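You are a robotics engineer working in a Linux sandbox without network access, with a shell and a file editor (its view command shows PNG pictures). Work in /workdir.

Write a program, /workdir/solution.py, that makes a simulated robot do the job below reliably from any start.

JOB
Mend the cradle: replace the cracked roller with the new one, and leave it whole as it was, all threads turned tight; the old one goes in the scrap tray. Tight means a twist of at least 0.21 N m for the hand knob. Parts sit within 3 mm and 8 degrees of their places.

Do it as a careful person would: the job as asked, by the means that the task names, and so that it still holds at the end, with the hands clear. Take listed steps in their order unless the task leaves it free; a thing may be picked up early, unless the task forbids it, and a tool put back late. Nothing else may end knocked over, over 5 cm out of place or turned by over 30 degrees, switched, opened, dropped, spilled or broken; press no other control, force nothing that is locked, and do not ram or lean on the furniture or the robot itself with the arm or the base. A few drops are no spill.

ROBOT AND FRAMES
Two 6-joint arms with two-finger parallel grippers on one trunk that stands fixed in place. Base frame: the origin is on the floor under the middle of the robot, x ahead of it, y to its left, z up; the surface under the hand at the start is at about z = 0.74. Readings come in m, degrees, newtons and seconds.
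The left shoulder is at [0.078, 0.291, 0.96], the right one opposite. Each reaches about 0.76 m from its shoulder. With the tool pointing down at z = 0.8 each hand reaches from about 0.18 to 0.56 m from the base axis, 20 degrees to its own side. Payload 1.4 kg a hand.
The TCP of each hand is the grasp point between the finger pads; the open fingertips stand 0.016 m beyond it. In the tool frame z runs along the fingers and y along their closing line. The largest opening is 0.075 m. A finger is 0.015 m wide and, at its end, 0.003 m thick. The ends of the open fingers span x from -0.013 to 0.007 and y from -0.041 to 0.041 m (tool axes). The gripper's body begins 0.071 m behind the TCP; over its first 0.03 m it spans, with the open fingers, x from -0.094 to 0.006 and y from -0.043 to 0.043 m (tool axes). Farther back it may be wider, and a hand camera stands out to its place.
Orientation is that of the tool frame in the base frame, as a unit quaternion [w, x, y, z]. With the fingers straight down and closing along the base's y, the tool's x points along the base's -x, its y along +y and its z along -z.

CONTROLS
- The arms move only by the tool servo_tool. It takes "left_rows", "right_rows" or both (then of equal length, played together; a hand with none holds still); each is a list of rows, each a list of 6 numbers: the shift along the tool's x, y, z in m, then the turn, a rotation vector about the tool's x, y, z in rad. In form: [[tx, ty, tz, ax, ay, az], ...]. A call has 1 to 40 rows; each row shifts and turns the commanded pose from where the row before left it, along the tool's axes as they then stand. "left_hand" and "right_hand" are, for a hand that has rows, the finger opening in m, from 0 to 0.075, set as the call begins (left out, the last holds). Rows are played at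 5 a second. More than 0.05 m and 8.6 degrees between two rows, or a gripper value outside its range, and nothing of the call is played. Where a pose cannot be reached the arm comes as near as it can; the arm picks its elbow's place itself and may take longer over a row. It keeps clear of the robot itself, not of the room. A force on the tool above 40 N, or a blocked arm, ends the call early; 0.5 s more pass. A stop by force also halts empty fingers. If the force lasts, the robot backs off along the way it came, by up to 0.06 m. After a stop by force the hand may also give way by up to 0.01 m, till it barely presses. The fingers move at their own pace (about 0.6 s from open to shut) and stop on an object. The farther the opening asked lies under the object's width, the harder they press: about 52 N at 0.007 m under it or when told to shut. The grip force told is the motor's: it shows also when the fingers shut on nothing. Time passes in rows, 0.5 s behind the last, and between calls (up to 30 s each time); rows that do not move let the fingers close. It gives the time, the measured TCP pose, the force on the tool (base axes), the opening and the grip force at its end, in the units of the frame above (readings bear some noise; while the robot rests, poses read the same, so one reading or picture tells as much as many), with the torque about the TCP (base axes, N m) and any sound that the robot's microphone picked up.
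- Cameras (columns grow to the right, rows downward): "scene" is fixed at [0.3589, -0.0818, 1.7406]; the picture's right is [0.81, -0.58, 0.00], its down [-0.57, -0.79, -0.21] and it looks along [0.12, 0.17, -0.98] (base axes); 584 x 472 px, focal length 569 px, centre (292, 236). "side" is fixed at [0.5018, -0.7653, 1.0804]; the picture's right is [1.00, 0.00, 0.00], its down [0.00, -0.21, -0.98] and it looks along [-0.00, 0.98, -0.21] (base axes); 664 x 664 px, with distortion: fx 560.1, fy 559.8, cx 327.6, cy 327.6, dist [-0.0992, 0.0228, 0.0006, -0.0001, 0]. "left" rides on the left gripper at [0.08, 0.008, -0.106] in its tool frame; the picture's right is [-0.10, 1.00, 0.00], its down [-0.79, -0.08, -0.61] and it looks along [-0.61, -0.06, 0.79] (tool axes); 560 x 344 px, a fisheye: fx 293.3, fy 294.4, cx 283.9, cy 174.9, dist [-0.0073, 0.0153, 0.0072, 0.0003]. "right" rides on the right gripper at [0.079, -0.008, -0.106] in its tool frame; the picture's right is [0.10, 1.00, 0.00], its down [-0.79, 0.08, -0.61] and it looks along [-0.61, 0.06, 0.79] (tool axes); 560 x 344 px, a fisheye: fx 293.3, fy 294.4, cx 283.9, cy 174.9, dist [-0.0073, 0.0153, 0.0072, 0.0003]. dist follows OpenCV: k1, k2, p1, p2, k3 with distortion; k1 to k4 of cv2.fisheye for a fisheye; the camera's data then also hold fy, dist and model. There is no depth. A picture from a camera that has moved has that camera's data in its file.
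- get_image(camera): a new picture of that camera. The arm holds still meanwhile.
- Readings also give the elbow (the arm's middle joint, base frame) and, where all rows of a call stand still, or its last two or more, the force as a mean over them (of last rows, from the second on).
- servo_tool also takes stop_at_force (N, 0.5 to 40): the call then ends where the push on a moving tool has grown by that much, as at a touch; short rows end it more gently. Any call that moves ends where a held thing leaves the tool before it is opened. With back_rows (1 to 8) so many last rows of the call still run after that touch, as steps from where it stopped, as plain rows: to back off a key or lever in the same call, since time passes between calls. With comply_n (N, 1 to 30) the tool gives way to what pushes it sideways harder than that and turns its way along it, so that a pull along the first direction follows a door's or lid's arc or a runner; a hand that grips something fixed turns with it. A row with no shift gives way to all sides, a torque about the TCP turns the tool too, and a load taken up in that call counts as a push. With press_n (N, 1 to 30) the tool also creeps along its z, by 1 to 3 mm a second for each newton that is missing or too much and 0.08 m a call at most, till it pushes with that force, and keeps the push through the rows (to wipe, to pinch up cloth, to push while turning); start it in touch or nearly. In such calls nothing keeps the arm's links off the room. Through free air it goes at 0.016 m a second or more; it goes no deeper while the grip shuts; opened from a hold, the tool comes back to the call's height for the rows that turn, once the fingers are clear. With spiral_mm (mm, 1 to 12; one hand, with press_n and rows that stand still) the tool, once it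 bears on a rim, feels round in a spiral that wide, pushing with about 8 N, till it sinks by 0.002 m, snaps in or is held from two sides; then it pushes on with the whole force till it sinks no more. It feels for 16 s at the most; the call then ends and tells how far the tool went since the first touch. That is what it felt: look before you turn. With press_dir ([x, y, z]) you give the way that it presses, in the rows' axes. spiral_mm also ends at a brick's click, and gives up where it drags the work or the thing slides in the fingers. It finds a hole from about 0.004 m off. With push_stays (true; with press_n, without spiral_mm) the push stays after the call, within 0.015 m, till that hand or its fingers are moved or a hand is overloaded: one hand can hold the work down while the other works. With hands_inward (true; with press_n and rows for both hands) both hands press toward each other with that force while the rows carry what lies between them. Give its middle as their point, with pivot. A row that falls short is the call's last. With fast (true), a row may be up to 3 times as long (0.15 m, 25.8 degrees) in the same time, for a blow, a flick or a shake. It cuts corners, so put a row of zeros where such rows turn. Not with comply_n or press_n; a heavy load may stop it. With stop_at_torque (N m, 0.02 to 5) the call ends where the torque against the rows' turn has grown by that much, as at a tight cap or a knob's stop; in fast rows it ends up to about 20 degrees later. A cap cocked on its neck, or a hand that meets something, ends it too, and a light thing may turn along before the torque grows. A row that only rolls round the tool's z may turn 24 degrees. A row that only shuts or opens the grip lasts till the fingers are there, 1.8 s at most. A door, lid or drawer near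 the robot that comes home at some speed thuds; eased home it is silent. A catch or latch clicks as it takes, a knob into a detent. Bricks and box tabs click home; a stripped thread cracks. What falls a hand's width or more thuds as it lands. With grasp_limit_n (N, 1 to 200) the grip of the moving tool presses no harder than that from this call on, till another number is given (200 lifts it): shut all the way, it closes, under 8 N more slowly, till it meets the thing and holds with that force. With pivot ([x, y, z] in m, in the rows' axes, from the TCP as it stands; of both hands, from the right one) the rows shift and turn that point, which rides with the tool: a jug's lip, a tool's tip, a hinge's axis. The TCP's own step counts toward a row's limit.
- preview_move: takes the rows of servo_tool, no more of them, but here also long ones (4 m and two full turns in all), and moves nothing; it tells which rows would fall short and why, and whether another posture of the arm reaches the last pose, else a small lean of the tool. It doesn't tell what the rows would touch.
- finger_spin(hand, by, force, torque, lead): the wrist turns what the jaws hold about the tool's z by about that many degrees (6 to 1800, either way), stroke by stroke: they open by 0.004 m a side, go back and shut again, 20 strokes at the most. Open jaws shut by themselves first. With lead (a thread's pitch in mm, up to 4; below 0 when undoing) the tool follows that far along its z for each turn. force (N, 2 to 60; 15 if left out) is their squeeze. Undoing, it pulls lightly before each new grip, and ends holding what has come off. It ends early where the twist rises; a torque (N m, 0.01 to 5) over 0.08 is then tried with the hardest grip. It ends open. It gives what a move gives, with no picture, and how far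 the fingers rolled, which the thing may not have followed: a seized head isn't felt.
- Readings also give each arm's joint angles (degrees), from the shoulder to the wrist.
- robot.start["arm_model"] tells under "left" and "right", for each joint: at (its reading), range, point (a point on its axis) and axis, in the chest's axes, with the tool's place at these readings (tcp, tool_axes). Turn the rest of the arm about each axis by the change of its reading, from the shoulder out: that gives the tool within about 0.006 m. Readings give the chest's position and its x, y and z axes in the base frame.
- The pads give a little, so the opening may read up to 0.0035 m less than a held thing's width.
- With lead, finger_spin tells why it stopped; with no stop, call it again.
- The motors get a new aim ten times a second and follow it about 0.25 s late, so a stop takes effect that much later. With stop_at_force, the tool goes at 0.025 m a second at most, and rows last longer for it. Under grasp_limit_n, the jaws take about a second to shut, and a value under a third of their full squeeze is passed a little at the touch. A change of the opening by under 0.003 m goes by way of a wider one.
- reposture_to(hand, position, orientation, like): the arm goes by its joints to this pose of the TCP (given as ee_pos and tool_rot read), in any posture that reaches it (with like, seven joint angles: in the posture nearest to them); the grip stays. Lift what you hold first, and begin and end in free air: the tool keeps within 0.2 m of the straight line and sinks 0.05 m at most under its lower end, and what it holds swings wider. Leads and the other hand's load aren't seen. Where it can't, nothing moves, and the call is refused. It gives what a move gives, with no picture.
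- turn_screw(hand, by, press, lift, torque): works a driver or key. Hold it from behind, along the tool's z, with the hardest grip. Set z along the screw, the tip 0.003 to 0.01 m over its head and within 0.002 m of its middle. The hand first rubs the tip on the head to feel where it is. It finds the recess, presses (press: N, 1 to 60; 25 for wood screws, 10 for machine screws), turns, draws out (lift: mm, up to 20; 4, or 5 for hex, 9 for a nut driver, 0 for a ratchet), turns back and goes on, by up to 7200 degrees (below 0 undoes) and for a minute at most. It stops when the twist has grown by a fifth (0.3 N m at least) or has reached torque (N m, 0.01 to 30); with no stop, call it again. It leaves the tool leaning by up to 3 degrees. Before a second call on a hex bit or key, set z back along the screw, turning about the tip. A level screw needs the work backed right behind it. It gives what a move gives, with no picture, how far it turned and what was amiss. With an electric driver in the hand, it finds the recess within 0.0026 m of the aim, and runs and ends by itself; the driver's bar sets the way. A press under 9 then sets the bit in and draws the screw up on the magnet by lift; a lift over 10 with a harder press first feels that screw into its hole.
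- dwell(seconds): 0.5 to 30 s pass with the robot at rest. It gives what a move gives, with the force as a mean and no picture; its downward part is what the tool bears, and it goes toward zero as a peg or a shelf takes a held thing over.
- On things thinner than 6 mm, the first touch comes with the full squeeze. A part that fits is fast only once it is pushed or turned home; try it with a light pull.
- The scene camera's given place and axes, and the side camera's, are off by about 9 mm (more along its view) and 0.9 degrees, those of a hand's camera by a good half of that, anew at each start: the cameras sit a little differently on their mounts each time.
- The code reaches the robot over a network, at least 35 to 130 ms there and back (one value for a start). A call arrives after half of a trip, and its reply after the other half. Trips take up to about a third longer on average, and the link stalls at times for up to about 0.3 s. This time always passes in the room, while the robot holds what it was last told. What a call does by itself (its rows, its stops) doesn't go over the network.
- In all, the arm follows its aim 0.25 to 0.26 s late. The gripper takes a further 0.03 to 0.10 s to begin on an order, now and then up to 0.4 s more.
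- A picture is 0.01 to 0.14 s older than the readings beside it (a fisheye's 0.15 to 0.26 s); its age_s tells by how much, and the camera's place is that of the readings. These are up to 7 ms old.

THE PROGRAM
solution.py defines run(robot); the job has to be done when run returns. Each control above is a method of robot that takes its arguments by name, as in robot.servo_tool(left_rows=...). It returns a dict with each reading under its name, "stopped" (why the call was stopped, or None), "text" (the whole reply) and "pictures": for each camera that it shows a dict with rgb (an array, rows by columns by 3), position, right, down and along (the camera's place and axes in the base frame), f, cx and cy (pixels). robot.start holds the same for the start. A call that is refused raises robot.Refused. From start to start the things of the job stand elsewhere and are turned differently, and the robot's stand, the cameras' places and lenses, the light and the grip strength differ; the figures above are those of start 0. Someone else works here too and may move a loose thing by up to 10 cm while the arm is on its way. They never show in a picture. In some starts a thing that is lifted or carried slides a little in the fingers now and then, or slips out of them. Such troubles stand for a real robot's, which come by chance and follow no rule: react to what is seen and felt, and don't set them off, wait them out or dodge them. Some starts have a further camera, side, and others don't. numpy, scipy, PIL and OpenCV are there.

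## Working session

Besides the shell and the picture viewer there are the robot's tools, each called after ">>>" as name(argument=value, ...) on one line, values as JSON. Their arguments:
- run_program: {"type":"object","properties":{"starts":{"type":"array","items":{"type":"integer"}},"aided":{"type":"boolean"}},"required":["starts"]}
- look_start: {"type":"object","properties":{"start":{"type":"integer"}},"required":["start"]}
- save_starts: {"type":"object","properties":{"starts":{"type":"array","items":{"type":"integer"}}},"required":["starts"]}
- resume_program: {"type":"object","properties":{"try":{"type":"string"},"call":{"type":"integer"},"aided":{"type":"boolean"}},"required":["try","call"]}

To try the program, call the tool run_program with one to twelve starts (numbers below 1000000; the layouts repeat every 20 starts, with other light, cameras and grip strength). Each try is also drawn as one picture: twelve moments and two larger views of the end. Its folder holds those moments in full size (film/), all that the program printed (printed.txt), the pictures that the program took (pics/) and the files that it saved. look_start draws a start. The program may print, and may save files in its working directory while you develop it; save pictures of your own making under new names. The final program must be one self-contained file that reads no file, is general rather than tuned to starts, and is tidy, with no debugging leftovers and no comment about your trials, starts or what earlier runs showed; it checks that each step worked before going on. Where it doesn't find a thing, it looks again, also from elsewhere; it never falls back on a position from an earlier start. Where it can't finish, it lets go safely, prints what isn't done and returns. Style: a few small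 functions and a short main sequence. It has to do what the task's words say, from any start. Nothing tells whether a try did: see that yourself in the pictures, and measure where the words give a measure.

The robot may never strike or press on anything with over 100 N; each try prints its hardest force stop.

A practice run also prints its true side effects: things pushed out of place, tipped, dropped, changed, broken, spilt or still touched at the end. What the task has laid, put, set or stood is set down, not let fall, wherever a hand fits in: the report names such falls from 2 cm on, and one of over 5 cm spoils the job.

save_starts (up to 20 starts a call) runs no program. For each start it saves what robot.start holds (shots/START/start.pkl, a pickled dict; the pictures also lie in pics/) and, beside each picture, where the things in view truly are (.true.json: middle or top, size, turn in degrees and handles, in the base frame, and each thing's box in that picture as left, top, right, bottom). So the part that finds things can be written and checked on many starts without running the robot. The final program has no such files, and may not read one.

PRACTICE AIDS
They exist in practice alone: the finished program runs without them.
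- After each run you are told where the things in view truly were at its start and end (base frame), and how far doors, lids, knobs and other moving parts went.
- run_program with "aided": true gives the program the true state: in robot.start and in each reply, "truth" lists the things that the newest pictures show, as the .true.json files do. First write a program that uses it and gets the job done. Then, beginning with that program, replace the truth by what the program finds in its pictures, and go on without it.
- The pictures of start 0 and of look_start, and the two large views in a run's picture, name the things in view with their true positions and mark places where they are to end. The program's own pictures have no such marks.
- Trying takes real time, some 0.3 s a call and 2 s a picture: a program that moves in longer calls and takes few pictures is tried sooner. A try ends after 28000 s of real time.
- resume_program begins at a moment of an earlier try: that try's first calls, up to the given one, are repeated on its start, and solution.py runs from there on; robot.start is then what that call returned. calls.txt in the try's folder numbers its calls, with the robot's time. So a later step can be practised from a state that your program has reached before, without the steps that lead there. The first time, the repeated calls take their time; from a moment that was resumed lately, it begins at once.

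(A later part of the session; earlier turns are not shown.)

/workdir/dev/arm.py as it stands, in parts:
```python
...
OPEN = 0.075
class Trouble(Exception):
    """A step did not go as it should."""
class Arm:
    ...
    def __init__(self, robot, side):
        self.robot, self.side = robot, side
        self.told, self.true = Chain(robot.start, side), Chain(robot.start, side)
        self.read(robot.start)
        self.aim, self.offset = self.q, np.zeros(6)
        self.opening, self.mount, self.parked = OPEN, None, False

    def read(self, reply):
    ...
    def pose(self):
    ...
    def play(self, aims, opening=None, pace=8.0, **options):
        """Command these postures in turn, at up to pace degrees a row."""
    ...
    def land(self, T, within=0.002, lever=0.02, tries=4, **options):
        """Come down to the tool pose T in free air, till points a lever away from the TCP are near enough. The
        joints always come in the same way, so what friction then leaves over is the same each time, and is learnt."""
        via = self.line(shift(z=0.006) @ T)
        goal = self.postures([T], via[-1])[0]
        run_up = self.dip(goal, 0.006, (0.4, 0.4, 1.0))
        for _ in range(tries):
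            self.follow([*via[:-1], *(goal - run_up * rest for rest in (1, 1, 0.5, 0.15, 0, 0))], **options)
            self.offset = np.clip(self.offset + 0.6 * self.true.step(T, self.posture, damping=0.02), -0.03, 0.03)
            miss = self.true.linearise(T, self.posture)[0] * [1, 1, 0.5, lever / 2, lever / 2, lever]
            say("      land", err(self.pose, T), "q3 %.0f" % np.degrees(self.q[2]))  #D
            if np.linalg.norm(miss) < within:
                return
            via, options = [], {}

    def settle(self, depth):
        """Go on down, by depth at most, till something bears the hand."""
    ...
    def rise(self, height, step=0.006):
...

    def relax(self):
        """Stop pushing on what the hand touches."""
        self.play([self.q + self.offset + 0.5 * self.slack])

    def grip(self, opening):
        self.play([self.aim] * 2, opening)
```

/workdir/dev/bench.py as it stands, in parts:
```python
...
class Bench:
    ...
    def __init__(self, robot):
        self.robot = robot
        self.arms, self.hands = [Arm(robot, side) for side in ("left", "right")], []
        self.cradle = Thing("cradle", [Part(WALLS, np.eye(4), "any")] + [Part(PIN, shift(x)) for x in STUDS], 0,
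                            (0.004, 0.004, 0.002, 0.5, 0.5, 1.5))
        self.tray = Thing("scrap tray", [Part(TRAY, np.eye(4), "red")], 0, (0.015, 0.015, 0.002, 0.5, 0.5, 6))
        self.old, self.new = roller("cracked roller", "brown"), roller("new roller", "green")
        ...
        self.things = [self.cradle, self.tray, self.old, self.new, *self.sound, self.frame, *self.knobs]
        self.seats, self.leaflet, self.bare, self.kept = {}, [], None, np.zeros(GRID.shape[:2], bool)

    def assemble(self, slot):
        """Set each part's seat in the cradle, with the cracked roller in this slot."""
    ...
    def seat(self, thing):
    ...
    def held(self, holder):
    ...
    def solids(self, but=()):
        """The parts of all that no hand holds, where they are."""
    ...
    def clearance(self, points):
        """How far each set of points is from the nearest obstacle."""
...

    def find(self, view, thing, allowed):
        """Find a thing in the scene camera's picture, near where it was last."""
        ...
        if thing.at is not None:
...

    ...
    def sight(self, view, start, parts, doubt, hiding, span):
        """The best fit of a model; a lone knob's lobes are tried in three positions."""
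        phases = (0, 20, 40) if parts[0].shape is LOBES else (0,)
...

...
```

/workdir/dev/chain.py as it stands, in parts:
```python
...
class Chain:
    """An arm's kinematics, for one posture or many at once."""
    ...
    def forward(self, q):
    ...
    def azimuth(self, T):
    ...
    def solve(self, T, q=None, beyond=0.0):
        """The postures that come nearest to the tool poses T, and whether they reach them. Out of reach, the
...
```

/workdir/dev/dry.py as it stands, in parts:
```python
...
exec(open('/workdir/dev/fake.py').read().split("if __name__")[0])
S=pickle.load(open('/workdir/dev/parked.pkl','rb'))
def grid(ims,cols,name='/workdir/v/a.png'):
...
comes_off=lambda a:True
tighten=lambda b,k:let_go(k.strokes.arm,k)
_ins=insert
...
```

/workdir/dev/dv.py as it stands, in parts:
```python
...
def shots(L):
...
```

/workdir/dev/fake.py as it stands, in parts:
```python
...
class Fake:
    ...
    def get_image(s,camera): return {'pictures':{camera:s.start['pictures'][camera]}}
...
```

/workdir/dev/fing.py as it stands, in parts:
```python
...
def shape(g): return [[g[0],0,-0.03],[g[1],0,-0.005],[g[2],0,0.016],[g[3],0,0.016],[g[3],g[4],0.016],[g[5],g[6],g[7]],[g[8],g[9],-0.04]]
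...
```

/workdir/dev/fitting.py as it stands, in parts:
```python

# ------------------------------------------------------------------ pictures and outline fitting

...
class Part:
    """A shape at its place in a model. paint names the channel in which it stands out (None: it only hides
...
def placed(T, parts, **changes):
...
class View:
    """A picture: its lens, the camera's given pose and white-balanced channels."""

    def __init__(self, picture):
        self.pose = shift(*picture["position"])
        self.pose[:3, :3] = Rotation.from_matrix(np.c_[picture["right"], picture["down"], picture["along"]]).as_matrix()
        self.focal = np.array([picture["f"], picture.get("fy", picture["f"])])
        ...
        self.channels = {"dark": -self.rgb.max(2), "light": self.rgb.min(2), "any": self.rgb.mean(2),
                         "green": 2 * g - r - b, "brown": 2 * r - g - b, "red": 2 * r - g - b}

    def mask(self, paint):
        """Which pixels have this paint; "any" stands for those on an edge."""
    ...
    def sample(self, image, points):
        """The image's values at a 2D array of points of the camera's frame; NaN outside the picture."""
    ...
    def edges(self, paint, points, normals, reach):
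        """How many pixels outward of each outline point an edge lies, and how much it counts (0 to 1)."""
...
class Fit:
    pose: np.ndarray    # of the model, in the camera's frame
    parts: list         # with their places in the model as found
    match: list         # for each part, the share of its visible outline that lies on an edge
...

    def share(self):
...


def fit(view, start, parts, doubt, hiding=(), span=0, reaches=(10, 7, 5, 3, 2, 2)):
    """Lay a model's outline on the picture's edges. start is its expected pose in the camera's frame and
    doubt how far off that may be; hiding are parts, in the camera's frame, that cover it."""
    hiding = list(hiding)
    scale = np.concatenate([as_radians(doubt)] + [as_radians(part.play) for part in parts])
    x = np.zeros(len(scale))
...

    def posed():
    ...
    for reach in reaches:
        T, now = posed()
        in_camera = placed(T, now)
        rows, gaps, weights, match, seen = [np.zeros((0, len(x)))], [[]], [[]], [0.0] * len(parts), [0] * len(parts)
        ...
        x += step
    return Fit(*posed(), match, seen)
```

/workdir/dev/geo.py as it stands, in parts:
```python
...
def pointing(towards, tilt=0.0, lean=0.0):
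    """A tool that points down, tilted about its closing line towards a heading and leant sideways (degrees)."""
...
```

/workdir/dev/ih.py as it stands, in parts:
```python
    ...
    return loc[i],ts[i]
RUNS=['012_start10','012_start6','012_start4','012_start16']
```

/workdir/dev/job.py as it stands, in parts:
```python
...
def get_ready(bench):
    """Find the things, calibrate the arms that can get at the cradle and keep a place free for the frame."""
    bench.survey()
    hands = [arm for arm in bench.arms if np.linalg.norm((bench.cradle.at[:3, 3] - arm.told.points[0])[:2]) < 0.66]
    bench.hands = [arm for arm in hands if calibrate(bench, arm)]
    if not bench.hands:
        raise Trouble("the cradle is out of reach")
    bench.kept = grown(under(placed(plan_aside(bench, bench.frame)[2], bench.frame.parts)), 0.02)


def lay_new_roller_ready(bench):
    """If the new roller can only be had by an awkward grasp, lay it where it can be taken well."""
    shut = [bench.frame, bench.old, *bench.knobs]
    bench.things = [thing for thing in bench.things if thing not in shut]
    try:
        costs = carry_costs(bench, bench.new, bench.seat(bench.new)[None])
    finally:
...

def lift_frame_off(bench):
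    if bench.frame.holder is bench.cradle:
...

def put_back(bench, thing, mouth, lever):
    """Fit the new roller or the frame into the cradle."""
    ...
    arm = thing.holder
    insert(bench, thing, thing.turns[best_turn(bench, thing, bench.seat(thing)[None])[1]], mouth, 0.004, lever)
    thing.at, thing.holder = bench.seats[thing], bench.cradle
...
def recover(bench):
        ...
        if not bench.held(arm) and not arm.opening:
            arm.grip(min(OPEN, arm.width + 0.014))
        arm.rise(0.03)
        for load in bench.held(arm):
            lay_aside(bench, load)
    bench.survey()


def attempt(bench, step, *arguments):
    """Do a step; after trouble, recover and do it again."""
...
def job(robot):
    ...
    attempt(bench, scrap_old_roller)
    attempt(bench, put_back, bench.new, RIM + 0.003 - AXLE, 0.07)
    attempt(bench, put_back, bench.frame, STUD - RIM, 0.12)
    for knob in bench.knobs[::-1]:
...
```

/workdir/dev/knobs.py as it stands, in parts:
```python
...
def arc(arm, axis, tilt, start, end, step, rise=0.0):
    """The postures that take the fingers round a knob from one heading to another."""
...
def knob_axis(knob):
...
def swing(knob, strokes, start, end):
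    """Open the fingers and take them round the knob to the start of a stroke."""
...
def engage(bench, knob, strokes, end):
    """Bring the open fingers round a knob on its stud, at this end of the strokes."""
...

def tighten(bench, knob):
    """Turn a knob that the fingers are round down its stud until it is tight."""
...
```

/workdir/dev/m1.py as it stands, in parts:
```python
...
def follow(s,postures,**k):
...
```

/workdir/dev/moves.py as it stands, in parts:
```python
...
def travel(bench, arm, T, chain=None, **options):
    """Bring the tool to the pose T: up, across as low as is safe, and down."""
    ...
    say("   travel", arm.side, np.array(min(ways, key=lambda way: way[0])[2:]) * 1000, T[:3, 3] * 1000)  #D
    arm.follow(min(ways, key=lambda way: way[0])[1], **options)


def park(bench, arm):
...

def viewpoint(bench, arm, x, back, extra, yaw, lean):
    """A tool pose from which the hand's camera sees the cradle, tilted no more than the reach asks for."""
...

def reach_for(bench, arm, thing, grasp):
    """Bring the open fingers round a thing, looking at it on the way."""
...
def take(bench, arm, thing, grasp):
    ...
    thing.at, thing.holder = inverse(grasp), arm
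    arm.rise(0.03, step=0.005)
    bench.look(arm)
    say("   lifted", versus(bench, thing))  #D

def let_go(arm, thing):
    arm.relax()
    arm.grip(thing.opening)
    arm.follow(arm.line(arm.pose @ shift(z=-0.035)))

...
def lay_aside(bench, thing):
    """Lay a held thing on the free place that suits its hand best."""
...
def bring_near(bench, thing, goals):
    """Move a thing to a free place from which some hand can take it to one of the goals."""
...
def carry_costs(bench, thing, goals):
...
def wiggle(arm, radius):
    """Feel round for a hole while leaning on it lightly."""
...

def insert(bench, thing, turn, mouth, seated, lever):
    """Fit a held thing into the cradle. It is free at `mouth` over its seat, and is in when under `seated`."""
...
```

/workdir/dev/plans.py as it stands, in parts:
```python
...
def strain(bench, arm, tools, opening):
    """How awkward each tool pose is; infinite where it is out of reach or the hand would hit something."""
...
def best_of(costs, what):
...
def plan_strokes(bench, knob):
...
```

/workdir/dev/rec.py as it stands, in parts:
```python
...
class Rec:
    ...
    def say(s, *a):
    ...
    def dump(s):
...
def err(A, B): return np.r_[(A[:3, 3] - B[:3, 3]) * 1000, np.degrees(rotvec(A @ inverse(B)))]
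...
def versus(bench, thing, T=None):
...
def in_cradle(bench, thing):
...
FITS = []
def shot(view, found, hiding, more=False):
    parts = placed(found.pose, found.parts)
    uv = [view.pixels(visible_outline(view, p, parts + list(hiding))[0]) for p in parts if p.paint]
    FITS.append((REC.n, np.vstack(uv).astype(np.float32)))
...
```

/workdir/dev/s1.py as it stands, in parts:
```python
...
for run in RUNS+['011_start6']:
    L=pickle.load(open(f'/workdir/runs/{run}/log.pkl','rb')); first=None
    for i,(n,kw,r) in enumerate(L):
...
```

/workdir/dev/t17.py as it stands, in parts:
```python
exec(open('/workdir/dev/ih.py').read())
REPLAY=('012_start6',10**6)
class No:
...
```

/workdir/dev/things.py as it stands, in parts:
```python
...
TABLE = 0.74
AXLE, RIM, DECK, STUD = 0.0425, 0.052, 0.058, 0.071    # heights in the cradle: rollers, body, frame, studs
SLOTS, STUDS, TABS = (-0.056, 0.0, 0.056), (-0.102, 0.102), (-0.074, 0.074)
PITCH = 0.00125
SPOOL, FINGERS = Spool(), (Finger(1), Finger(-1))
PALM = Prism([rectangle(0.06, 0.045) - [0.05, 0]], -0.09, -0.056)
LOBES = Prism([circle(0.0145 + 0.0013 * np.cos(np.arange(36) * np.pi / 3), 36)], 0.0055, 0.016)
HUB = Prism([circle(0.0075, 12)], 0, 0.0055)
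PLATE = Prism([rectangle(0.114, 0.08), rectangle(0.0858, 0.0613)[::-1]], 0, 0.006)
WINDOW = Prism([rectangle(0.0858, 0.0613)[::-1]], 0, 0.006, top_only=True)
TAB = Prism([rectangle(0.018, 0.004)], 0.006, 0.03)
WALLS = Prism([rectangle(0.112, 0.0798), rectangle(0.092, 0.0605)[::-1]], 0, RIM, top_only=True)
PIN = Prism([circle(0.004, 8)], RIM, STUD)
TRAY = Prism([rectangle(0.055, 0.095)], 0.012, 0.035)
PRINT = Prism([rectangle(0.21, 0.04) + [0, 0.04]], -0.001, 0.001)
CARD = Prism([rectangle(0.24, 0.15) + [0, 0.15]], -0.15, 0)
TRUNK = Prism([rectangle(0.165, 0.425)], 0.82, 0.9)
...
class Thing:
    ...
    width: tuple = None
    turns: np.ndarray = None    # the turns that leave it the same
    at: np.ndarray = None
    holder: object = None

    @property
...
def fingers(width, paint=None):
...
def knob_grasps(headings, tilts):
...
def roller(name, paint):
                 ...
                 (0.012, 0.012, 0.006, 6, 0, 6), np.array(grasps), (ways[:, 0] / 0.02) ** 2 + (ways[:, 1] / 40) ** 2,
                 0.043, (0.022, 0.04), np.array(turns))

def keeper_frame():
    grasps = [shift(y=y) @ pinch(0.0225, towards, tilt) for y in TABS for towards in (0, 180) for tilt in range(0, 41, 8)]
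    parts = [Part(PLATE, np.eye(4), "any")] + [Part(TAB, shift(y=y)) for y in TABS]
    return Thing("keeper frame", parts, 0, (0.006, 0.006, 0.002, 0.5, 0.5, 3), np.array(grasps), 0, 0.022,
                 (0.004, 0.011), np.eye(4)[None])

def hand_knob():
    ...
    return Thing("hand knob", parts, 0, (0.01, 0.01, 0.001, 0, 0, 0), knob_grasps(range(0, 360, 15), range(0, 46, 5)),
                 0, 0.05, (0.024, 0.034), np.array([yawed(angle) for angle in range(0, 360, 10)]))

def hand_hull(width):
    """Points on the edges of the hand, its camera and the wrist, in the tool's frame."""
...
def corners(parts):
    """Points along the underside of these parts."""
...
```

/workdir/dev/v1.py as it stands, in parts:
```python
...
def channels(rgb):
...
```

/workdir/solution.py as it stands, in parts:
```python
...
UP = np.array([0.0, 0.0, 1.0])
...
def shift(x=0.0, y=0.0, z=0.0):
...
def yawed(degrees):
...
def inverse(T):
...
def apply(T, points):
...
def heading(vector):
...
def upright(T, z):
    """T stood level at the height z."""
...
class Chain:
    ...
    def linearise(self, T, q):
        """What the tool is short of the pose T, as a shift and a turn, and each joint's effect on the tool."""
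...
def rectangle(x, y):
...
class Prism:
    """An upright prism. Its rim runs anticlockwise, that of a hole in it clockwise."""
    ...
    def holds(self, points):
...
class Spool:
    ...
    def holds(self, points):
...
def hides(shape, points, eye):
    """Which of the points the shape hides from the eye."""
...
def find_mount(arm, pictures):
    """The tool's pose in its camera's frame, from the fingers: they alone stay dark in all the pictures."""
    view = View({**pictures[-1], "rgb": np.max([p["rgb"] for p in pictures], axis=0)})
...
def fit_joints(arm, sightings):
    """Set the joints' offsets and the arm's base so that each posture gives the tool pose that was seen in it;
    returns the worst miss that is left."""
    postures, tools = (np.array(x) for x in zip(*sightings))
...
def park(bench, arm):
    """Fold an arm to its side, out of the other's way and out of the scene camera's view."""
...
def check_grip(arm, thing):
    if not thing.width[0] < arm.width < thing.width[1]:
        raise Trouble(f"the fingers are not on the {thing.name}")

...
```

```bash
cd /workdir/dev; mkdir -p v012; cp *.py ../solution.py v012/; python - <<'EOF'
import re
def sub(f,a,b,n=1):
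    s=open(f).read(); assert s.count(a)>=1,(f,a); open(f,'w').write(s.replace(a,b) if n==0 else s.replace(a,b,n))
# ---- arm
sub('arm.py','''        self.aim, self.offset = self.q, np.zeros(6)
''','''        self.aim, self.offset, self.unladen = self.q, np.zeros(6), np.zeros(6)
''')
sub('arm.py','''damping=0.02), -0.03, 0.03)
''','''damping=0.02), -0.07, 0.07)
            if self.opening:
                self.unladen = self.offset
''')
s=open('arm.py').read(); s=s[:s.index('    def relax')]+'''    def grip(self, opening):
        self.play([self.aim] * 2, opening)

    def release(self, opening):
        """Stop pushing on, or bearing, what the fingers hold, and open them."""
        slack, self.offset = self.slack, self.unladen
        self.play([self.q + self.offset + 0.5 * slack])
        self.grip(opening)
'''; open('arm.py','w').write(s)
# ---- fitting
sub('fitting.py','''    """A picture: its lens, the camera's given pose and white-balanced channels."""

    def __init__(self, picture):
        self.pose = shift(*picture["position"])
''','''    """A picture: its lens, the camera's pose, white-balanced channels and the parts that stand in the way."""

    def __init__(self, picture):
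        self.pose, self.hiding = shift(*picture["position"]), []
''')
sub('fitting.py','''"green": 2 * g - r - b, "brown": 2 * r - g - b, "red": 2 * r - g - b}''','''"green": 2 * g - r - b, "brown": 2 * np.minimum(r - g, g - b), "red": 2 * r - g - b}''')
sub('fitting.py','''    pose: np.ndarray    # of the model, in the camera's frame
''','''    pose: np.ndarray    # of the model
''')
sub('fitting.py','''def fit(view, start, parts, doubt, hiding=(), span=0, reaches=(10, 7, 5, 3, 2, 2)):
    """Lay a model's outline on the picture's edges. start is its expected pose in the camera's frame and
    doubt how far off that may be; hiding are parts, in the camera's frame, that cover it."""
    hiding = list(hiding)
''','''def fit(view, expected, parts, doubt, span=0, reaches=(10, 7, 5, 3, 2, 2)):
    """Lay a model's outline on the picture's edges, about as far as doubt from its expected pose."""
    start, hiding = inverse(view.pose) @ expected, placed(inverse(view.pose), view.hiding)
''')
sub('fitting.py','''    return Fit(*posed(), match, seen)''','''    T, now = posed()
    return Fit(view.pose @ T, now, match, seen)''')
# ---- things
sub('things.py','''np.pi / 3), 36)], 0.0055, 0.016)''','''np.pi / 3), 36)], 0.0055, 0.016, spacing=0.0015)''')
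sub('things.py','''PALM = Prism([rectangle(0.06, 0.045) - [0.05, 0]], -0.09, -0.056)''','''PALM = Prism([rectangle(0.06, 0.06) - [0.052, 0]], -0.2, -0.06)''')
sub('things.py','''rectangle(0.0858, 0.0613)[::-1]], 0, 0.006)
WINDOW''','''rectangle(0.0858, 0.0613)[::-1]], 0, 0.006, top_only=True)
WINDOW''')
sub('things.py','''TAB = Prism([rectangle(0.018, 0.004)], 0.006, 0.03)''','''TAB = Prism([rectangle(0.018, 0.012)], -0.004, 0.004)''')
sub('things.py','''PRINT = Prism([rectangle(0.21, 0.04) + [0, 0.04]], -0.001, 0.001)
''','''''')
sub('things.py','''    turns: np.ndarray = None    # the turns that leave it the same
''','''    turns: np.ndarray = None    # the turns that leave it the same
    feet: tuple = None          # the points that go into the cradle, and their heights over their seats
    heights: tuple = None       # when it is clear of the cradle, just short of going in, and in
''')
sub('things.py','''0.043, (0.022, 0.04), np.array(turns))''','''0.043, (0.022, 0.04), np.array(turns), ((0, -0.07, 0), (0, 0.07, 0)), (0.04, 0.019, 0.008))''')
sub('things.py','''[Part(TAB, shift(y=y)) for y in TABS]''','''[Part(TAB, pose((0, y, 0.018), (np.pi / 2, 0, 0)), "any") for y in TABS]''')
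sub('things.py','''(0.004, 0.011), np.eye(4)[None])''','''(0.004, 0.011), np.eye(4)[None], [(x, 0, 0) for x in STUDS], (0.029, 0.025, 0.009))''')
sub('things.py','''np.array([yawed(angle) for angle in range(0, 360, 10)]))''','''np.array([yawed(angle) for angle in range(0, 360, 10)]),
                 ((0.01, 0, 0), (-0.01, 0, 0)), (0.021, 0.018, 0.0105))''')
EOF
cat > top.py <<'EOF'

# ------------------------------------------------------------------ the table from above

CELL, CORNER = 0.004, np.array([0.0, -1.0])
GRID = np.dstack([*(np.mgrid[:260, :450] * CELL + CORNER[:, None, None]), np.zeros((260, 450))])


def cells(points):
    index = np.round((points[..., :2] - CORNER) / CELL).astype(int).clip(0, np.array(GRID.shape[:2]) - 1)
    return index[..., 0], index[..., 1]


def from_above(view, image, z):
    """An image of the view laid on the grid at the height z; NaN outside the picture and where it is hidden."""
    laid = view.sample(image.astype(np.float32), apply(inverse(view.pose), GRID + z * UP))
    for part in view.hiding:
        seen, back = ~np.isnan(laid), inverse(part.at)
        hidden = hides(part.shape, apply(back, GRID[seen] + z * UP), (back @ view.pose)[:3, 3])
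        laid[seen] = np.where(hidden, np.nan, laid[seen])
    return laid


def grown(mask, radius):
    return ndimage.distance_transform_edt(~mask) * CELL <= radius if mask.any() else mask


def around(T, radius):
    return np.linalg.norm((GRID - T[:3, 3])[..., :2], axis=2) < radius


def under(parts, points=GRID):
    """Which of the points lie under the boxes of upright parts."""
    local = [(apply(inverse(part.at), points)[..., :2], part.shape.box[:, :2]) for part in parts]
    return np.any([((xy >= box[0]) & (xy <= box[1])).all(-1) for xy, box in local], axis=0)


def template(parts, paint, patch):
    """The cells that parts fill with this paint, counted against those next to them. "any" is their edge."""
    inside = np.any([under([part], patch) & part.shape.holds(apply(inverse(part.at), patch) * [1, 1, 0])
                     for part in parts if part.paint == paint], axis=0)
    if paint == "any":
        inside = grown(inside, CELL) & grown(~inside, CELL)
    fringe = grown(inside, 0.012) & ~inside
    return inside / inside.sum() - fringe / fringe.sum()


def search(maps, parts, headings, allowed):
    """For each heading, the allowed place where parts best match the maps of their paints: (score, pose), best first."""
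    reach = int(np.hypot(*corners(parts)[:, :2].T).max() / CELL) + 5
    patch, found = np.dstack([*np.mgrid[-reach:reach + 1, -reach:reach + 1] * CELL, np.zeros((2 * reach + 1,) * 2)]), []
    for angle in headings:
        score = allowed * np.mean([cv2.filter2D(image, -1, template(placed(yawed(angle), parts), paint, patch))
                                   for paint, image in maps.items()], axis=0)
        index = np.unravel_index(np.argmax(score), score.shape)
        found.append((score[index], shift(*GRID[index] + TABLE * UP) @ yawed(angle)))
    return sorted(found, key=lambda match: -match[0])


def spot(view, parts, headings, allowed, unknown=True):
    """Search a picture for a model that stands on the table, by its colours if it has any."""
    marks = [part for part in parts if part.paint in ("green", "brown", "red")] or parts[:1]
    z = TABLE + marks[0].at[2, 3] + marks[0].shape.box[:, 2].mean()
    maps = {paint: np.nan_to_num(from_above(view, view.mask(paint), z), nan=0.3) * unknown
            for paint in {part.paint for part in marks}}
    return search(maps, marks, headings, allowed & unknown)


def bare_table(view, footprints):
    """The cells of the plain surface round things that stand on the table, and a little way past the picture's edge."""
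    ring = grown(footprints, 0.06) & ~grown(footprints, 0.02)
    shade = view.sample(view.channels["light"], apply(inverse(view.pose), GRID + TABLE * UP))
    plain = (from_above(view, view.mask("any"), TABLE) < 0.5) & (shade > 0.55 * np.nanpercentile(shade[ring], 70))
    past, nearest = ndimage.distance_transform_edt(grown(np.isnan(shade), 0.008), return_indices=True)
    labels = ndimage.label(~grown(~plain[tuple(nearest)] | (past * CELL > 0.07), 0.012))[0]
    touching = np.bincount(labels[ring], minlength=labels.max() + 1) > 30
    return grown(touching[labels] & (labels > 0), 0.012)


def find_leaflet(view, bare, known):
    """The leaning leaflet as an obstacle: it begins where the bare table ends in front of its green pictures."""
    green = np.where(known, np.nan, from_above(view, view.mask("green"), TABLE + 0.072))
    pictures = ndimage.binary_opening(green > 0.5)
    if not pictures.any():
        return []
    covered = np.where(np.isnan(from_above(view, view.mask("green"), TABLE)) | known, 0.5, ~bare)
    parts = [Part(Prism([rectangle(0.21, 0.04)], 0, 1), shift(y=0.04), "print")] + [
        Part(Prism([rectangle(0.035, 0.03)], 0, 1), shift(x, 0.036), "green") for x in (0, 0.135)]
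    foot = search({"print": covered, "green": np.nan_to_num(green, nan=0.1)}, parts,
                  heading(GRID[pictures].mean(0)) + np.arange(-150, -29, 3), grown(pictures, 0.2))[0][1]
    return [Part(CARD, foot @ pose(turn=(np.radians(65), 0, 0)))]
EOF
cat > eye.py <<'EOF'


# ------------------------------------------------------------------ the cameras

def picture(robot, camera):
    return robot.get_image(camera=camera)["pictures"][camera]


def scene_view(robot):
    view = View(picture(robot, "scene"))
    view.hiding = [Part(TRUNK, np.eye(4))]
    return view


def hand_view(arm, shot, tool):
    """The view of a hand's camera, with the tool at this pose."""
    view = View(shot)
    view.pose, view.hiding = tool @ inverse(arm.mount), placed(tool, fingers(arm.width) + [Part(PALM, np.eye(4))])
    return view


def find_mount(arm, shots):
    """The tool's pose in its camera's frame, from the fingers: they alone stay dark in all the pictures."""
    view = View({**shots[-1], "rgb": np.max([shot["rgb"] for shot in shots], axis=0)})
    doubt = (0.005, 0.005, 0.005, 0.35, 0.35, 0.35)
    return inverse(view.pose) @ fit(view, arm.reading, fingers(arm.width, "dark"), doubt, span=18).pose


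def fit_joints(arm, sightings):
    """Set the joints' offsets and the arm's base so that each posture gives the tool pose that was seen in it;
    returns the worst miss that is left."""
    postures, tools = (np.array(x) for x in zip(*sightings))
    scale = np.r_[[0.05] * 6, 0.02, 0.02, 0.005]

    def misses(x):
        arm.true.rest, arm.true.base = arm.told.rest + (x * scale)[:6], shift(*(x * scale)[6:])
        return arm.true.linearise(tools, postures)[0] / np.repeat([0.0007, 0.004], 3)

    best = optimize.least_squares(lambda x: np.r_[misses(x).ravel(), x], np.zeros(9), loss="soft_l1", f_scale=2)
    return abs(misses(best.x)).max()


def sight(view, expected, parts, doubt, span=0):
    """The best fit of a model; a lone knob's lobes are tried in three positions."""
    phases = (0, 20, 40) if parts[0].shape is LOBES else (0,)
    return max((fit(view, expected, [replace(part, at=part.at @ yawed(phase)) for part in parts], doubt, span)
                for phase in phases), key=Fit.share)


def check_grip(arm, thing):
    if not thing.width[0] < arm.width < thing.width[1]:
        raise Trouble(f"the fingers are not on the {thing.name}")


def track(view, arm, load):
    """Correct the pose of a thing in the fingers, where it may have slid or swivelled."""
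    check_grip(arm, load)
    parts, doubt = placed(load.at, load.parts), (0.003, 0.0007, 0.003, 2, 4, 1)
    found = sight(view, arm.pose, parts, doubt)
    if found.share() < 0.8:
        slides = [pose((x, 0, z), (0, np.radians(angle), 0)) for x, z, angle in product(
            (0, -0.008, 0.008), (0, 0.006), (0, -8, 8, -16, 16, -26, 26))]
        found = max([found] + [sight(view, arm.pose @ slide, parts, doubt) for slide in slides],
                    key=lambda other: other.share() + 0.08 * (other is found))
    say("   hand", load.name, "%.2f" % found.share(), sum(found.seen), err(inverse(arm.pose) @ found.pose, np.eye(4)))  #D
    shot(view, found)  #D
    load.at = inverse(arm.pose) @ found.pose @ load.at
EOF
python - <<'EOF'
s=open('/workdir/dev/bench.py').read()
s=s[:s.index('    def find(self')]+'''    def find(self, view, thing, radius, unknown):
        """Search a picture for a thing on the table, within a radius of where it was last; tells whether it is there."""
        allowed, headings = True, np.arange(0, 180, 6)
        if thing.at is not None:
            allowed, headings = around(thing.at, radius), heading(thing.at[:, 0]) + headings - 90
        model = placed(shift(z=thing.height), self.model(thing))
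        spots = spot(view, model, headings[:1] if thing in self.knobs else headings, allowed, unknown)
        fits = [(score, fit(view, place, model, (0.006, 0.006, 0, 0, 0, 4), reaches=(6, 4, 3, 2, 2))) for score, place in spots[:4]]
        score, found = max(fits, key=lambda match: match[0] + match[1].share())
        say("   find", thing.name, radius, "%.2f %.2f" % (score, found.share()), sum(found.seen), versus(self, thing, found.pose @ shift(z=thing.height)))  #D
        if score < 0.15 or score + found.share() < 0.95:
            return False
        thing.at = found.pose @ shift(z=thing.height)
        return True

    def unknown(self, lost):
        """The cells that none of the things that have been found stands on."""
        parts = [part for thing in self.held(None) if thing not in lost for part in placed(thing.at, thing.parts[:1])]
        return ~grown(under(parts + [Part(HUB, shift(-1))]), 0.006)

    def survey(self):
        """Find all loose things from above, with the arms out of the way; returns those that it does not see."""
        for arm in self.arms:
            park(self, arm)
        view = scene_view(self.robot)
        if not self.hands:
            self.assemble(max(range(3), key=lambda slot: self.assemble(slot) or spot(
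                view, self.model(self.cradle), range(0, 180, 6), True)[0][0]))
        lost, view.hiding = self.held(None), view.hiding + self.leaflet
        for radius, thing in product((0.03, 0.4), self.held(None)):
            if thing in lost and self.find(view, thing, radius, self.unknown(lost) | (thing is self.old)):
                lost.remove(thing)
        if self.cradle in lost:
            raise Trouble("the cradle is nowhere to be seen")
        known = ~self.unknown(lost)
        self.bare = bare_table(view, under(placed(self.cradle.at, self.cradle.parts))) | self.bare & grown(known, 0.025)
        self.leaflet = self.leaflet or find_leaflet(view, self.bare, grown(known, 0.02))
        return lost

    def look(self, arm, thing=None, span=15):
        """Correct, by the arm's camera, the pose of what its hand holds and that of a thing in view."""
        view = hand_view(arm, picture(self.robot, arm.side), arm.pose)
        hand = view.hiding
        for load in self.held(arm):
            view.hiding = hand + self.solids()
            track(view, arm, load)
            hand = hand + placed(load.pose, load.parts)
        if thing:
            thing = thing.holder or thing
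            view.hiding = hand + self.solids(but=[thing, *self.held(thing)])
            found = sight(view, thing.at if thing.height else upright(thing.at, thing.at[2, 3]), self.model(thing), thing.doubt, span)
            say("   look", thing.name, "%.2f" % found.share(), sum(found.seen), err(found.pose, thing.at))  #D
            shot(view, found)  #D
            if found.share() < 0.45:
                raise Trouble(f"the {thing.name} is not where it was")
            thing.at = found.pose
'''
s=s.replace("{}, [], None, np.zeros(GRID.shape[:2], bool)","{}, [], False, False")
open('/workdir/dev/bench.py','w').write(s)
s=open('/workdir/dev/rec.py').read()
s=s.replace('''def shot(view, found, hiding, more=False):
    parts = placed(found.pose, found.parts)
''','''def shot(view, found):
    parts = placed(inverse(view.pose) @ found.pose, found.parts); hiding = placed(inverse(view.pose), view.hiding)
''')
open('/workdir/dev/rec.py','w').write(s)
EOF
```

```text
(no output)
```

```bash
cd /workdir/dev; python - <<'EOF'
def sub(f,a,b,n=1):
    s=open(f).read(); assert s.count(a)>=1,(f,a); open(f,'w').write(s.replace(a,b) if n==0 else s.replace(a,b,n))
sub('top.py','''    return np.any([((xy >= box[0]) & (xy <= box[1])).all(-1) for xy, box in local], axis=0)''',
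'''    return sum((((xy >= box[0]) & (xy <= box[1])).all(-1) for xy, box in local), np.zeros(points.shape[:-1], bool))''')
sub('bench.py','''        """The cells that none of the things that have been found stands on."""
        parts = [part for thing in self.held(None) if thing not in lost for part in placed(thing.at, thing.parts[:1])]
        return ~grown(under(parts + [Part(HUB, shift(-1))]), 0.006)
''','''        """The cells that no thing fills that has been found."""
        parts = [part for thing in self.held(None) if thing not in [*lost, self.frame] for part in placed(thing.at, thing.parts)]
        return ~grown(under(parts), 0.006)
''')
sub('bench.py','''        known = ~self.unknown(lost)
        self.bare = bare_table(view, under(placed(self.cradle.at, self.cradle.parts))) | self.bare & grown(known, 0.025)
        self.leaflet = self.leaflet or find_leaflet(view, self.bare, grown(known, 0.02))
''','''        known = grown(under(self.solids(but=lost)), 0.025)
        self.bare = bare_table(view, under(placed(self.cradle.at, self.cradle.parts))) | self.bare & known
        self.leaflet = self.leaflet or find_leaflet(view, self.bare, known)
''')
s=open('moves.py').read()
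a,b=s.index('def viewpoint'),s.index('def reach_for')
s=s[:a]+'''def viewpoint(bench, arm, point, back, extra=0, yaw=0, lean=0):
    """A tool pose from which the hand's camera sees a point, tilted no more than the reach asks for."""
    target = shift(*point)
    tools = np.array([target @ pointing(arm.true.azimuth(target), tilt + extra, lean) @ yawed(yaw * share) @ shift(z=-back)
                      for share in (1, 0.6, 0.3) for tilt in range(0, 60, 3)])
    tools[:, 2, 3] = tools[:, 2, 3].clip(TABLE + 0.15)
    q, ok = arm.true.solve(tools)
    ok &= (q[:, 2] > 0.5) & (bench.clearance(apply(tools, hand_hull(OPEN))) > 0.04)
    return tools[np.argmax(ok)] if ok.any() else None


def calibrate(bench, arm):
    """Learn how the arm really stands, from up to six pictures of the cradle; tells whether the arm is of use."""
    arm.true, cradle, shots = Chain(bench.robot.start, arm.side), bench.cradle.at, []
    for x, *way in ((0, 0.13, 5, 0, 0), (0, 0.1, 0, 0, -15), (0.06, 0.11, 0, 45, 0), (-0.05, 0.08, 10, 70, 0),
                    (0, 0.1, 25, 0, 15), (-0.05, 0.09, 10, -70, 0), (0.05, 0.14, 15, -40, 10), (0, 0.16, 15, 35, -10)):
        T = viewpoint(bench, arm, apply(cradle, [x, 0, DECK]), *way)
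        if T is not None and len(shots) < 6:
            travel(bench, arm, T)
            shots.append((arm.posture, picture(bench.robot, arm.side)))
    if len(shots) < 4:
        return False
    arm.mount = find_mount(arm, [shot for _, shot in shots])
    model, sightings, worst = bench.model(bench.cradle), [], np.inf
    for q, shot in shots:
        view, expected = hand_view(arm, shot, arm.true.forward(q)), cradle
        if not sightings:
            expected = spot(view, model, heading(cradle[:, 0]) + np.arange(-12, 13, 4), around(cradle, 0.08))[0][1]
        found = fit(view, expected, model, (0.02, 0.02, 0.02, 5, 5, 5), span=45)
        say("   cal %.2f" % found.share(), err(found.pose, cradle))  #D
        globals()["shot"](view, found)  #D
        if found.share() > 0.55:
            sightings.append((q, cradle @ inverse(found.pose) @ arm.true.forward(q)))
            worst = fit_joints(arm, sightings)
    say("calib", arm.side, len(sightings), round(worst, 1), np.degrees(arm.true.rest - arm.told.rest), arm.true.base[:3, 3] * 1000)  #D
    if len(sightings) < 4 or worst > 12:
        raise Trouble(f"the {arm.side} hand's pictures of the cradle do not agree")
    return True


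def seek(bench, thing, lost):
    """Look for a thing with the hands' cameras: over where it was last, then all round."""
    outlooks = [(arm, apply(shift(*arm.true.points[0, :2], TABLE) @ yawed(angle), [reach, 0, 0]))
                for arm in bench.hands for reach in (0.35, 0.55) for angle in (-70, -35, 0, 35, 70)]
    if thing.at is not None:
        last = np.r_[thing.at[:2, 3], TABLE]
        outlooks = sorted(outlooks + [(arm, last) for arm in bench.hands], key=lambda outlook: np.linalg.norm(outlook[1] - last))
    for arm, point in outlooks:
        T = viewpoint(bench, arm, point, 0.2)
        if T is not None:
            travel(bench, arm, T, opening=OPEN)
            view = hand_view(arm, picture(bench.robot, arm.side), arm.pose)
            view.hiding += bench.leaflet + [Part(TRUNK, np.eye(4))] + placed(bench.cradle.at, [Part(BLOCK, np.eye(4))])
            if bench.find(view, thing, 0.4, bench.unknown(lost) | (thing is bench.old)):
                return lost.remove(thing)
    raise Trouble(f"the {thing.name} is nowhere to be seen")


# ------------------------------------------------------------------ taking, laying and fitting things

'''+s[b:]
s=s.replace('''def check_grip(arm, thing):
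    if not thing.width[0] < arm.width < thing.width[1]:
        raise Trouble(f"the fingers are not on the {thing.name}")


''','')
s=s.replace('''    arm.follow(min(ways, key=lambda way: way[0])[1], **options)
''','''    arm.follow(min(ways, key=lambda way: way[0])[1], **options)
    say("      arrived", err(arm.pose, T)) if bench.held(arm) else 0  #D
''')
s=s.replace('''    arm.rise(0.03, step=0.005)
    bench.look(arm)
''','''    lifted = shift(z=0.035) @ arm.pose
    arm.rise(0.035, step=0.005)
    say("   risen", err(arm.pose, lifted))  #D
    arm.land(lifted, within=0.004, lever=0.1, tries=3)
    bench.look(arm)
''')
s=s.replace('''    arm.relax()
    arm.grip(thing.opening)
''','''    arm.release(thing.opening)
''')
s=s[:s.index('def insert')]+'''def insert(bench, thing, turn):
    """Fit a held thing into its seat in the cradle."""
    arm, (clear, mouth, seated), lever = thing.holder, thing.heights, np.linalg.norm(thing.feet[0])

    def over_seat(height):
        return shift(z=height) @ bench.seat(thing) @ turn @ inverse(thing.at)

    def heights():
        return (apply(thing.pose, thing.feet) - apply(bench.seat(thing) @ turn, thing.feet))[:, 2]

    travel(bench, arm, over_seat(clear + 0.02))
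    bench.look(arm, bench.cradle, span=30)
    arm.land(over_seat(clear + 0.008), within=0.003, lever=lever)
    for _ in range(5):
        for height, within in ((clear, 0.002), (mouth, 0.001)):
            bench.look(arm, bench.cradle)
            arm.land(over_seat(height), within, lever, tries=6)
        say("   above", err(thing.pose, bench.seat(thing) @ turn), "true", in_cradle(bench, thing))  #D
        for radius in (0, 0.004):
            if radius:
                wiggle(arm, radius)
            arm.settle(mouth + 0.01)
            bench.look(arm, bench.cradle)
            say("   down", radius, heights() * 1000, "true", in_cradle(bench, thing))  #D
            if heights().max() < seated:
                return
        arm.rise(clear + 0.004 - heights().min())
    raise Trouble(f"the {thing.name} does not go into its place")
'''
open('moves.py','w').write(s)
sub('things.py','PIN = Prism','BLOCK = Prism([rectangle(0.112, 0.0798)], 0, AXLE + SPOOL.end)\nPIN = Prism')
s=open('knobs.py').read()
s=s[:s.index('def tighten')]+'''def tighten(bench, knob, strokes):
    """Turn a knob that the fingers are round down its stud: in long strokes, then in small steps till the twist
    has grown well past what the job asks for."""
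    arm, now, turned, twists = strokes.arm, strokes.high, 0, [0.08]
    while turned < 9 * 360:
        if now < strokes.low + 4 and twists[-1] < np.median(twists) + 0.1:
            swing(knob, strokes, now, strokes.high)
            now = strokes.high
        step = np.clip((knob.at[2, 3] - DECK) / PITCH * 360 - 540, 4, max(4, now - strokes.low)) if not arm.stopped else 4
        options = {"stop_at_torque": 0.6} if step > 4 else {}
        if arm.opening:
            arm.grip(0)
        arm.follow(arc(arm, knob_axis(knob), strokes.tilt, now, now - step, 8, -PITCH * step / 360), **options)
        check_grip(arm, knob)
        lag = (heading(arm.pose[:, 1]) + 90 - now + step + 90) % 360 - 90
        step -= lag if arm.stopped else 0
        now, turned, knob.at = now - step, turned + step, shift(z=max(-PITCH * step / 360, DECK - knob.at[2, 3])) @ knob.at
        twists.append(arm.torque[2])
        say("   stroke %.0f now %.0f lag %.1f" % (step, now, lag), arm.width, arm.torque, "true", in_cradle(bench, knob), versus(bench, bench.cradle))  #D
        if twists[-1] > np.median(twists) + 0.3 and lag > 4:
            return let_go(arm, knob)
    raise Trouble("a hand knob does not get tight")


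def screw_on(bench, knob):
    """Put a knob back on its stud and tighten it."""
    strokes = plan_strokes(bench, knob)
    if knob.holder is bench.cradle:
        engage(bench, knob, strokes, strokes.high)
    else:
        grasps = knob_grasps(range(0, 360, 15), [strokes.tilt])
        grasp = best_of(strain(bench, strokes.arm, knob.pose @ grasps, knob.opening), "reach the hand knob")
        take(bench, strokes.arm, knob, grasps[grasp])
        insert(bench, knob, yawed(strokes.high + 90 - heading((bench.seat(knob) @ inverse(knob.at))[:, 1])))
        knob.at, knob.holder = shift(z=6.4 * PITCH) @ bench.seats[knob], bench.cradle
    tighten(bench, knob, strokes)
'''
open('knobs.py','w').write(s)
s=open('job.py').read()
s=s.replace('''    bench.survey()
    hands =''','''    lost = bench.survey()
    hands =''').replace('''        raise Trouble("the cradle is out of reach")
''','''        raise Trouble("the cradle is out of reach")
    while lost:
        seek(bench, lost[0], lost)
''')
a,b=s.index('    shut = ['),s.index('def lift_frame_off')
s=s[:a]+'''    goals = shift(z=0.02) @ bench.seat(bench.new)[None]
    say("   direct %.1f" % carry_costs(bench, bench.new, goals).min())  #D
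    if carry_costs(bench, bench.new, goals).min() > 5:
        bring_near(bench, bench.new, goals)


'''+s[b:]
s=s.replace("def put_back(bench, thing, mouth, lever):","def put_back(bench, thing):").replace("[1]], mouth, 0.004, lever)","[1]])")
s=s.replace("bench.new, RIM + 0.003 - AXLE, 0.07)","bench.new)").replace("bench.frame, STUD - RIM, 0.12)","bench.frame)")
s=s.replace('''            lay_aside(bench, load)
    bench.survey()
''','''            lay_aside(bench, load)
    lost = bench.survey()
    while lost and bench.hands:
        seek(bench, lost[0], lost)
''').replace("arm.grip(min(OPEN, arm.width + 0.014))","arm.release(min(OPEN, arm.width + 0.014))")
open('job.py','w').write(s)
s=open('dry.py').read()
s=s.replace("tighten=lambda b,k:let_go(k.strokes.arm,k)","tighten=lambda b,k,s:let_go(s.arm,k)")
open('dry.py','w').write(s)
import pickle,cv2
S=pickle.load(open('parked.pkl','rb'))
for i,run in ((6,'012_start6'),(16,'012_start16'),(11,'009_start11')):
    L=pickle.load(open(f'/workdir/runs/{run}/log.pkl','rb')); r=L[3][2]; p=dict(r['pictures']['scene']); p['rgb']=cv2.imdecode(p['rgb'],1); S[i]=(p,r['truth'])
pickle.dump(S,open('parked.pkl','wb'))
EOF
./mk.sh; python t14.py
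```

```text
0 ['find cradle 0.03 0.84 0.97 573 | truth-me [-', 'find scrap tray 0.03 0.67 0.98 202 | truth-m', 'find new roller 0.03 0.81 0.99 100 | truth-m', 'plan put the keeper frame aside 3.0']
1 ['find cradle 0.03 0.83 0.98 553 | truth-me [1', 'find scrap tray 0.03 0.62 0.98 160 | truth-m', 'find new roller 0.03 0.84 1.00 100 | truth-m', 'plan put the keeper frame aside 2.3']
Traceback (most recent call last):
  File "<string>", line 1484, in run
  File "/workdir/dev/t14.py", line 4, in job
    b=Bench(robot); attempt(b,get_ready); IM()[b.kept]=IM()[b.kept]*[1,.6,1]
                    ~~~~~~~^^^^^^^^^^^^^
  File "<string>", line 19, in attempt
  File "<string>", line 1336, in get_ready
  File "<string>", line 970, in plan_aside
  File "<string>", line 960, in best_of
Trouble: no hand can put the keeper frame aside

2 ['find cradle 0.03 0.87 0.96 638 | truth-me [ ', 'find scrap tray 0.03 0.63 1.00 202 | truth-m', 'find new roller 0.03 0.82 1.00 100 | truth-m']
3 ['find cradle 0.03 0.83 0.91 638 | truth-me [-', 'find scrap tray 0.03 0.61 0.94 177 | truth-m', 'find new roller 0.03 0.83 1.00 100 | truth-m', 'plan put the keeper frame aside 3.1']
4 ['find cradle 0.03 0.81 0.97 559 | truth-me [ ', 'find scrap tray 0.03 0.75 0.96 168 | truth-m', 'find new roller 0.03 0.82 0.99 99 | truth-me', 'plan put the keeper frame aside 1.7']
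5 ['find cradle 0.03 0.84 0.88 616 | truth-me [ ', 'find scrap tray 0.03 0.55 0.87 202 | truth-m', 'find new roller 0.03 0.78 1.00 100 | truth-m', 'plan put the keeper frame aside 2.1']
6 ['find cradle 0.03 0.83 0.96 558 | truth-me [-', 'find scrap tray 0.03 0.77 0.96 202 | truth-m', 'find new roller 0.03 0.85 0.95 100 | truth-m', 'plan put the keeper frame aside 3.4']
7 ['find cradle 0.03 0.76 0.89 578 | truth-me [1', 'find scrap tray 0.03 0.72 0.94 202 | truth-m', 'find new roller 0.03 0.86 0.88 100 | truth-m', 'plan put the keeper frame aside 4.0']
9 ['find cradle 0.03 0.87 0.94 638 | truth-me [ ', 'find scrap tray 0.03 0.59 0.99 202 | truth-m', 'find new roller 0.03 0.79 0.99 100 | truth-m', 'plan put the keeper frame aside 5.2']
10 ['find cradle 0.03 0.84 0.98 558 | truth-me [-', 'find scrap tray 0.03 0.69 0.97 202 | truth-m', 'find new roller 0.03 0.76 0.98 100 | truth-m', 'plan put the keeper frame aside 3.7']
11 ['find cradle 0.03 0.83 0.97 559 | truth-me [ ', 'find scrap tray 0.03 0.76 0.84 202 | truth-m', 'find new roller 0.03 0.78 0.99 100 | truth-m', 'plan put the keeper frame aside 3.7']
12 ['find cradle 0.03 0.81 0.95 562 | truth-me [-', 'find scrap tray 0.03 0.65 0.91 199 | truth-m', 'find new roller 0.03 0.77 0.98 100 | truth-m', 'plan put the keeper frame aside 2.4']
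16 ['find cradle 0.03 0.83 0.93 637 | truth-me [ ', 'find scrap tray 0.03 0.74 0.96 202 | truth-m', 'find new roller 0.03 0.88 1.00 100 | truth-m', 'plan put the keeper frame aside 4.2']
17 ['find cradle 0.03 0.81 0.94 570 | truth-me [ ', 'find scrap tray 0.03 0.50 0.96 121 | truth-m', 'find new roller 0.03 0.84 0.99 99 | truth-me', 'plan put the keeper frame aside 4.8']
19 ['find cradle 0.03 0.82 0.97 557 | truth-me [-', 'find scrap tray 0.03 0.80 1.00 202 | truth-m', 'find new roller 0.03 0.73 1.00 100 | truth-m', 'plan put the keeper frame aside 4.4']
```

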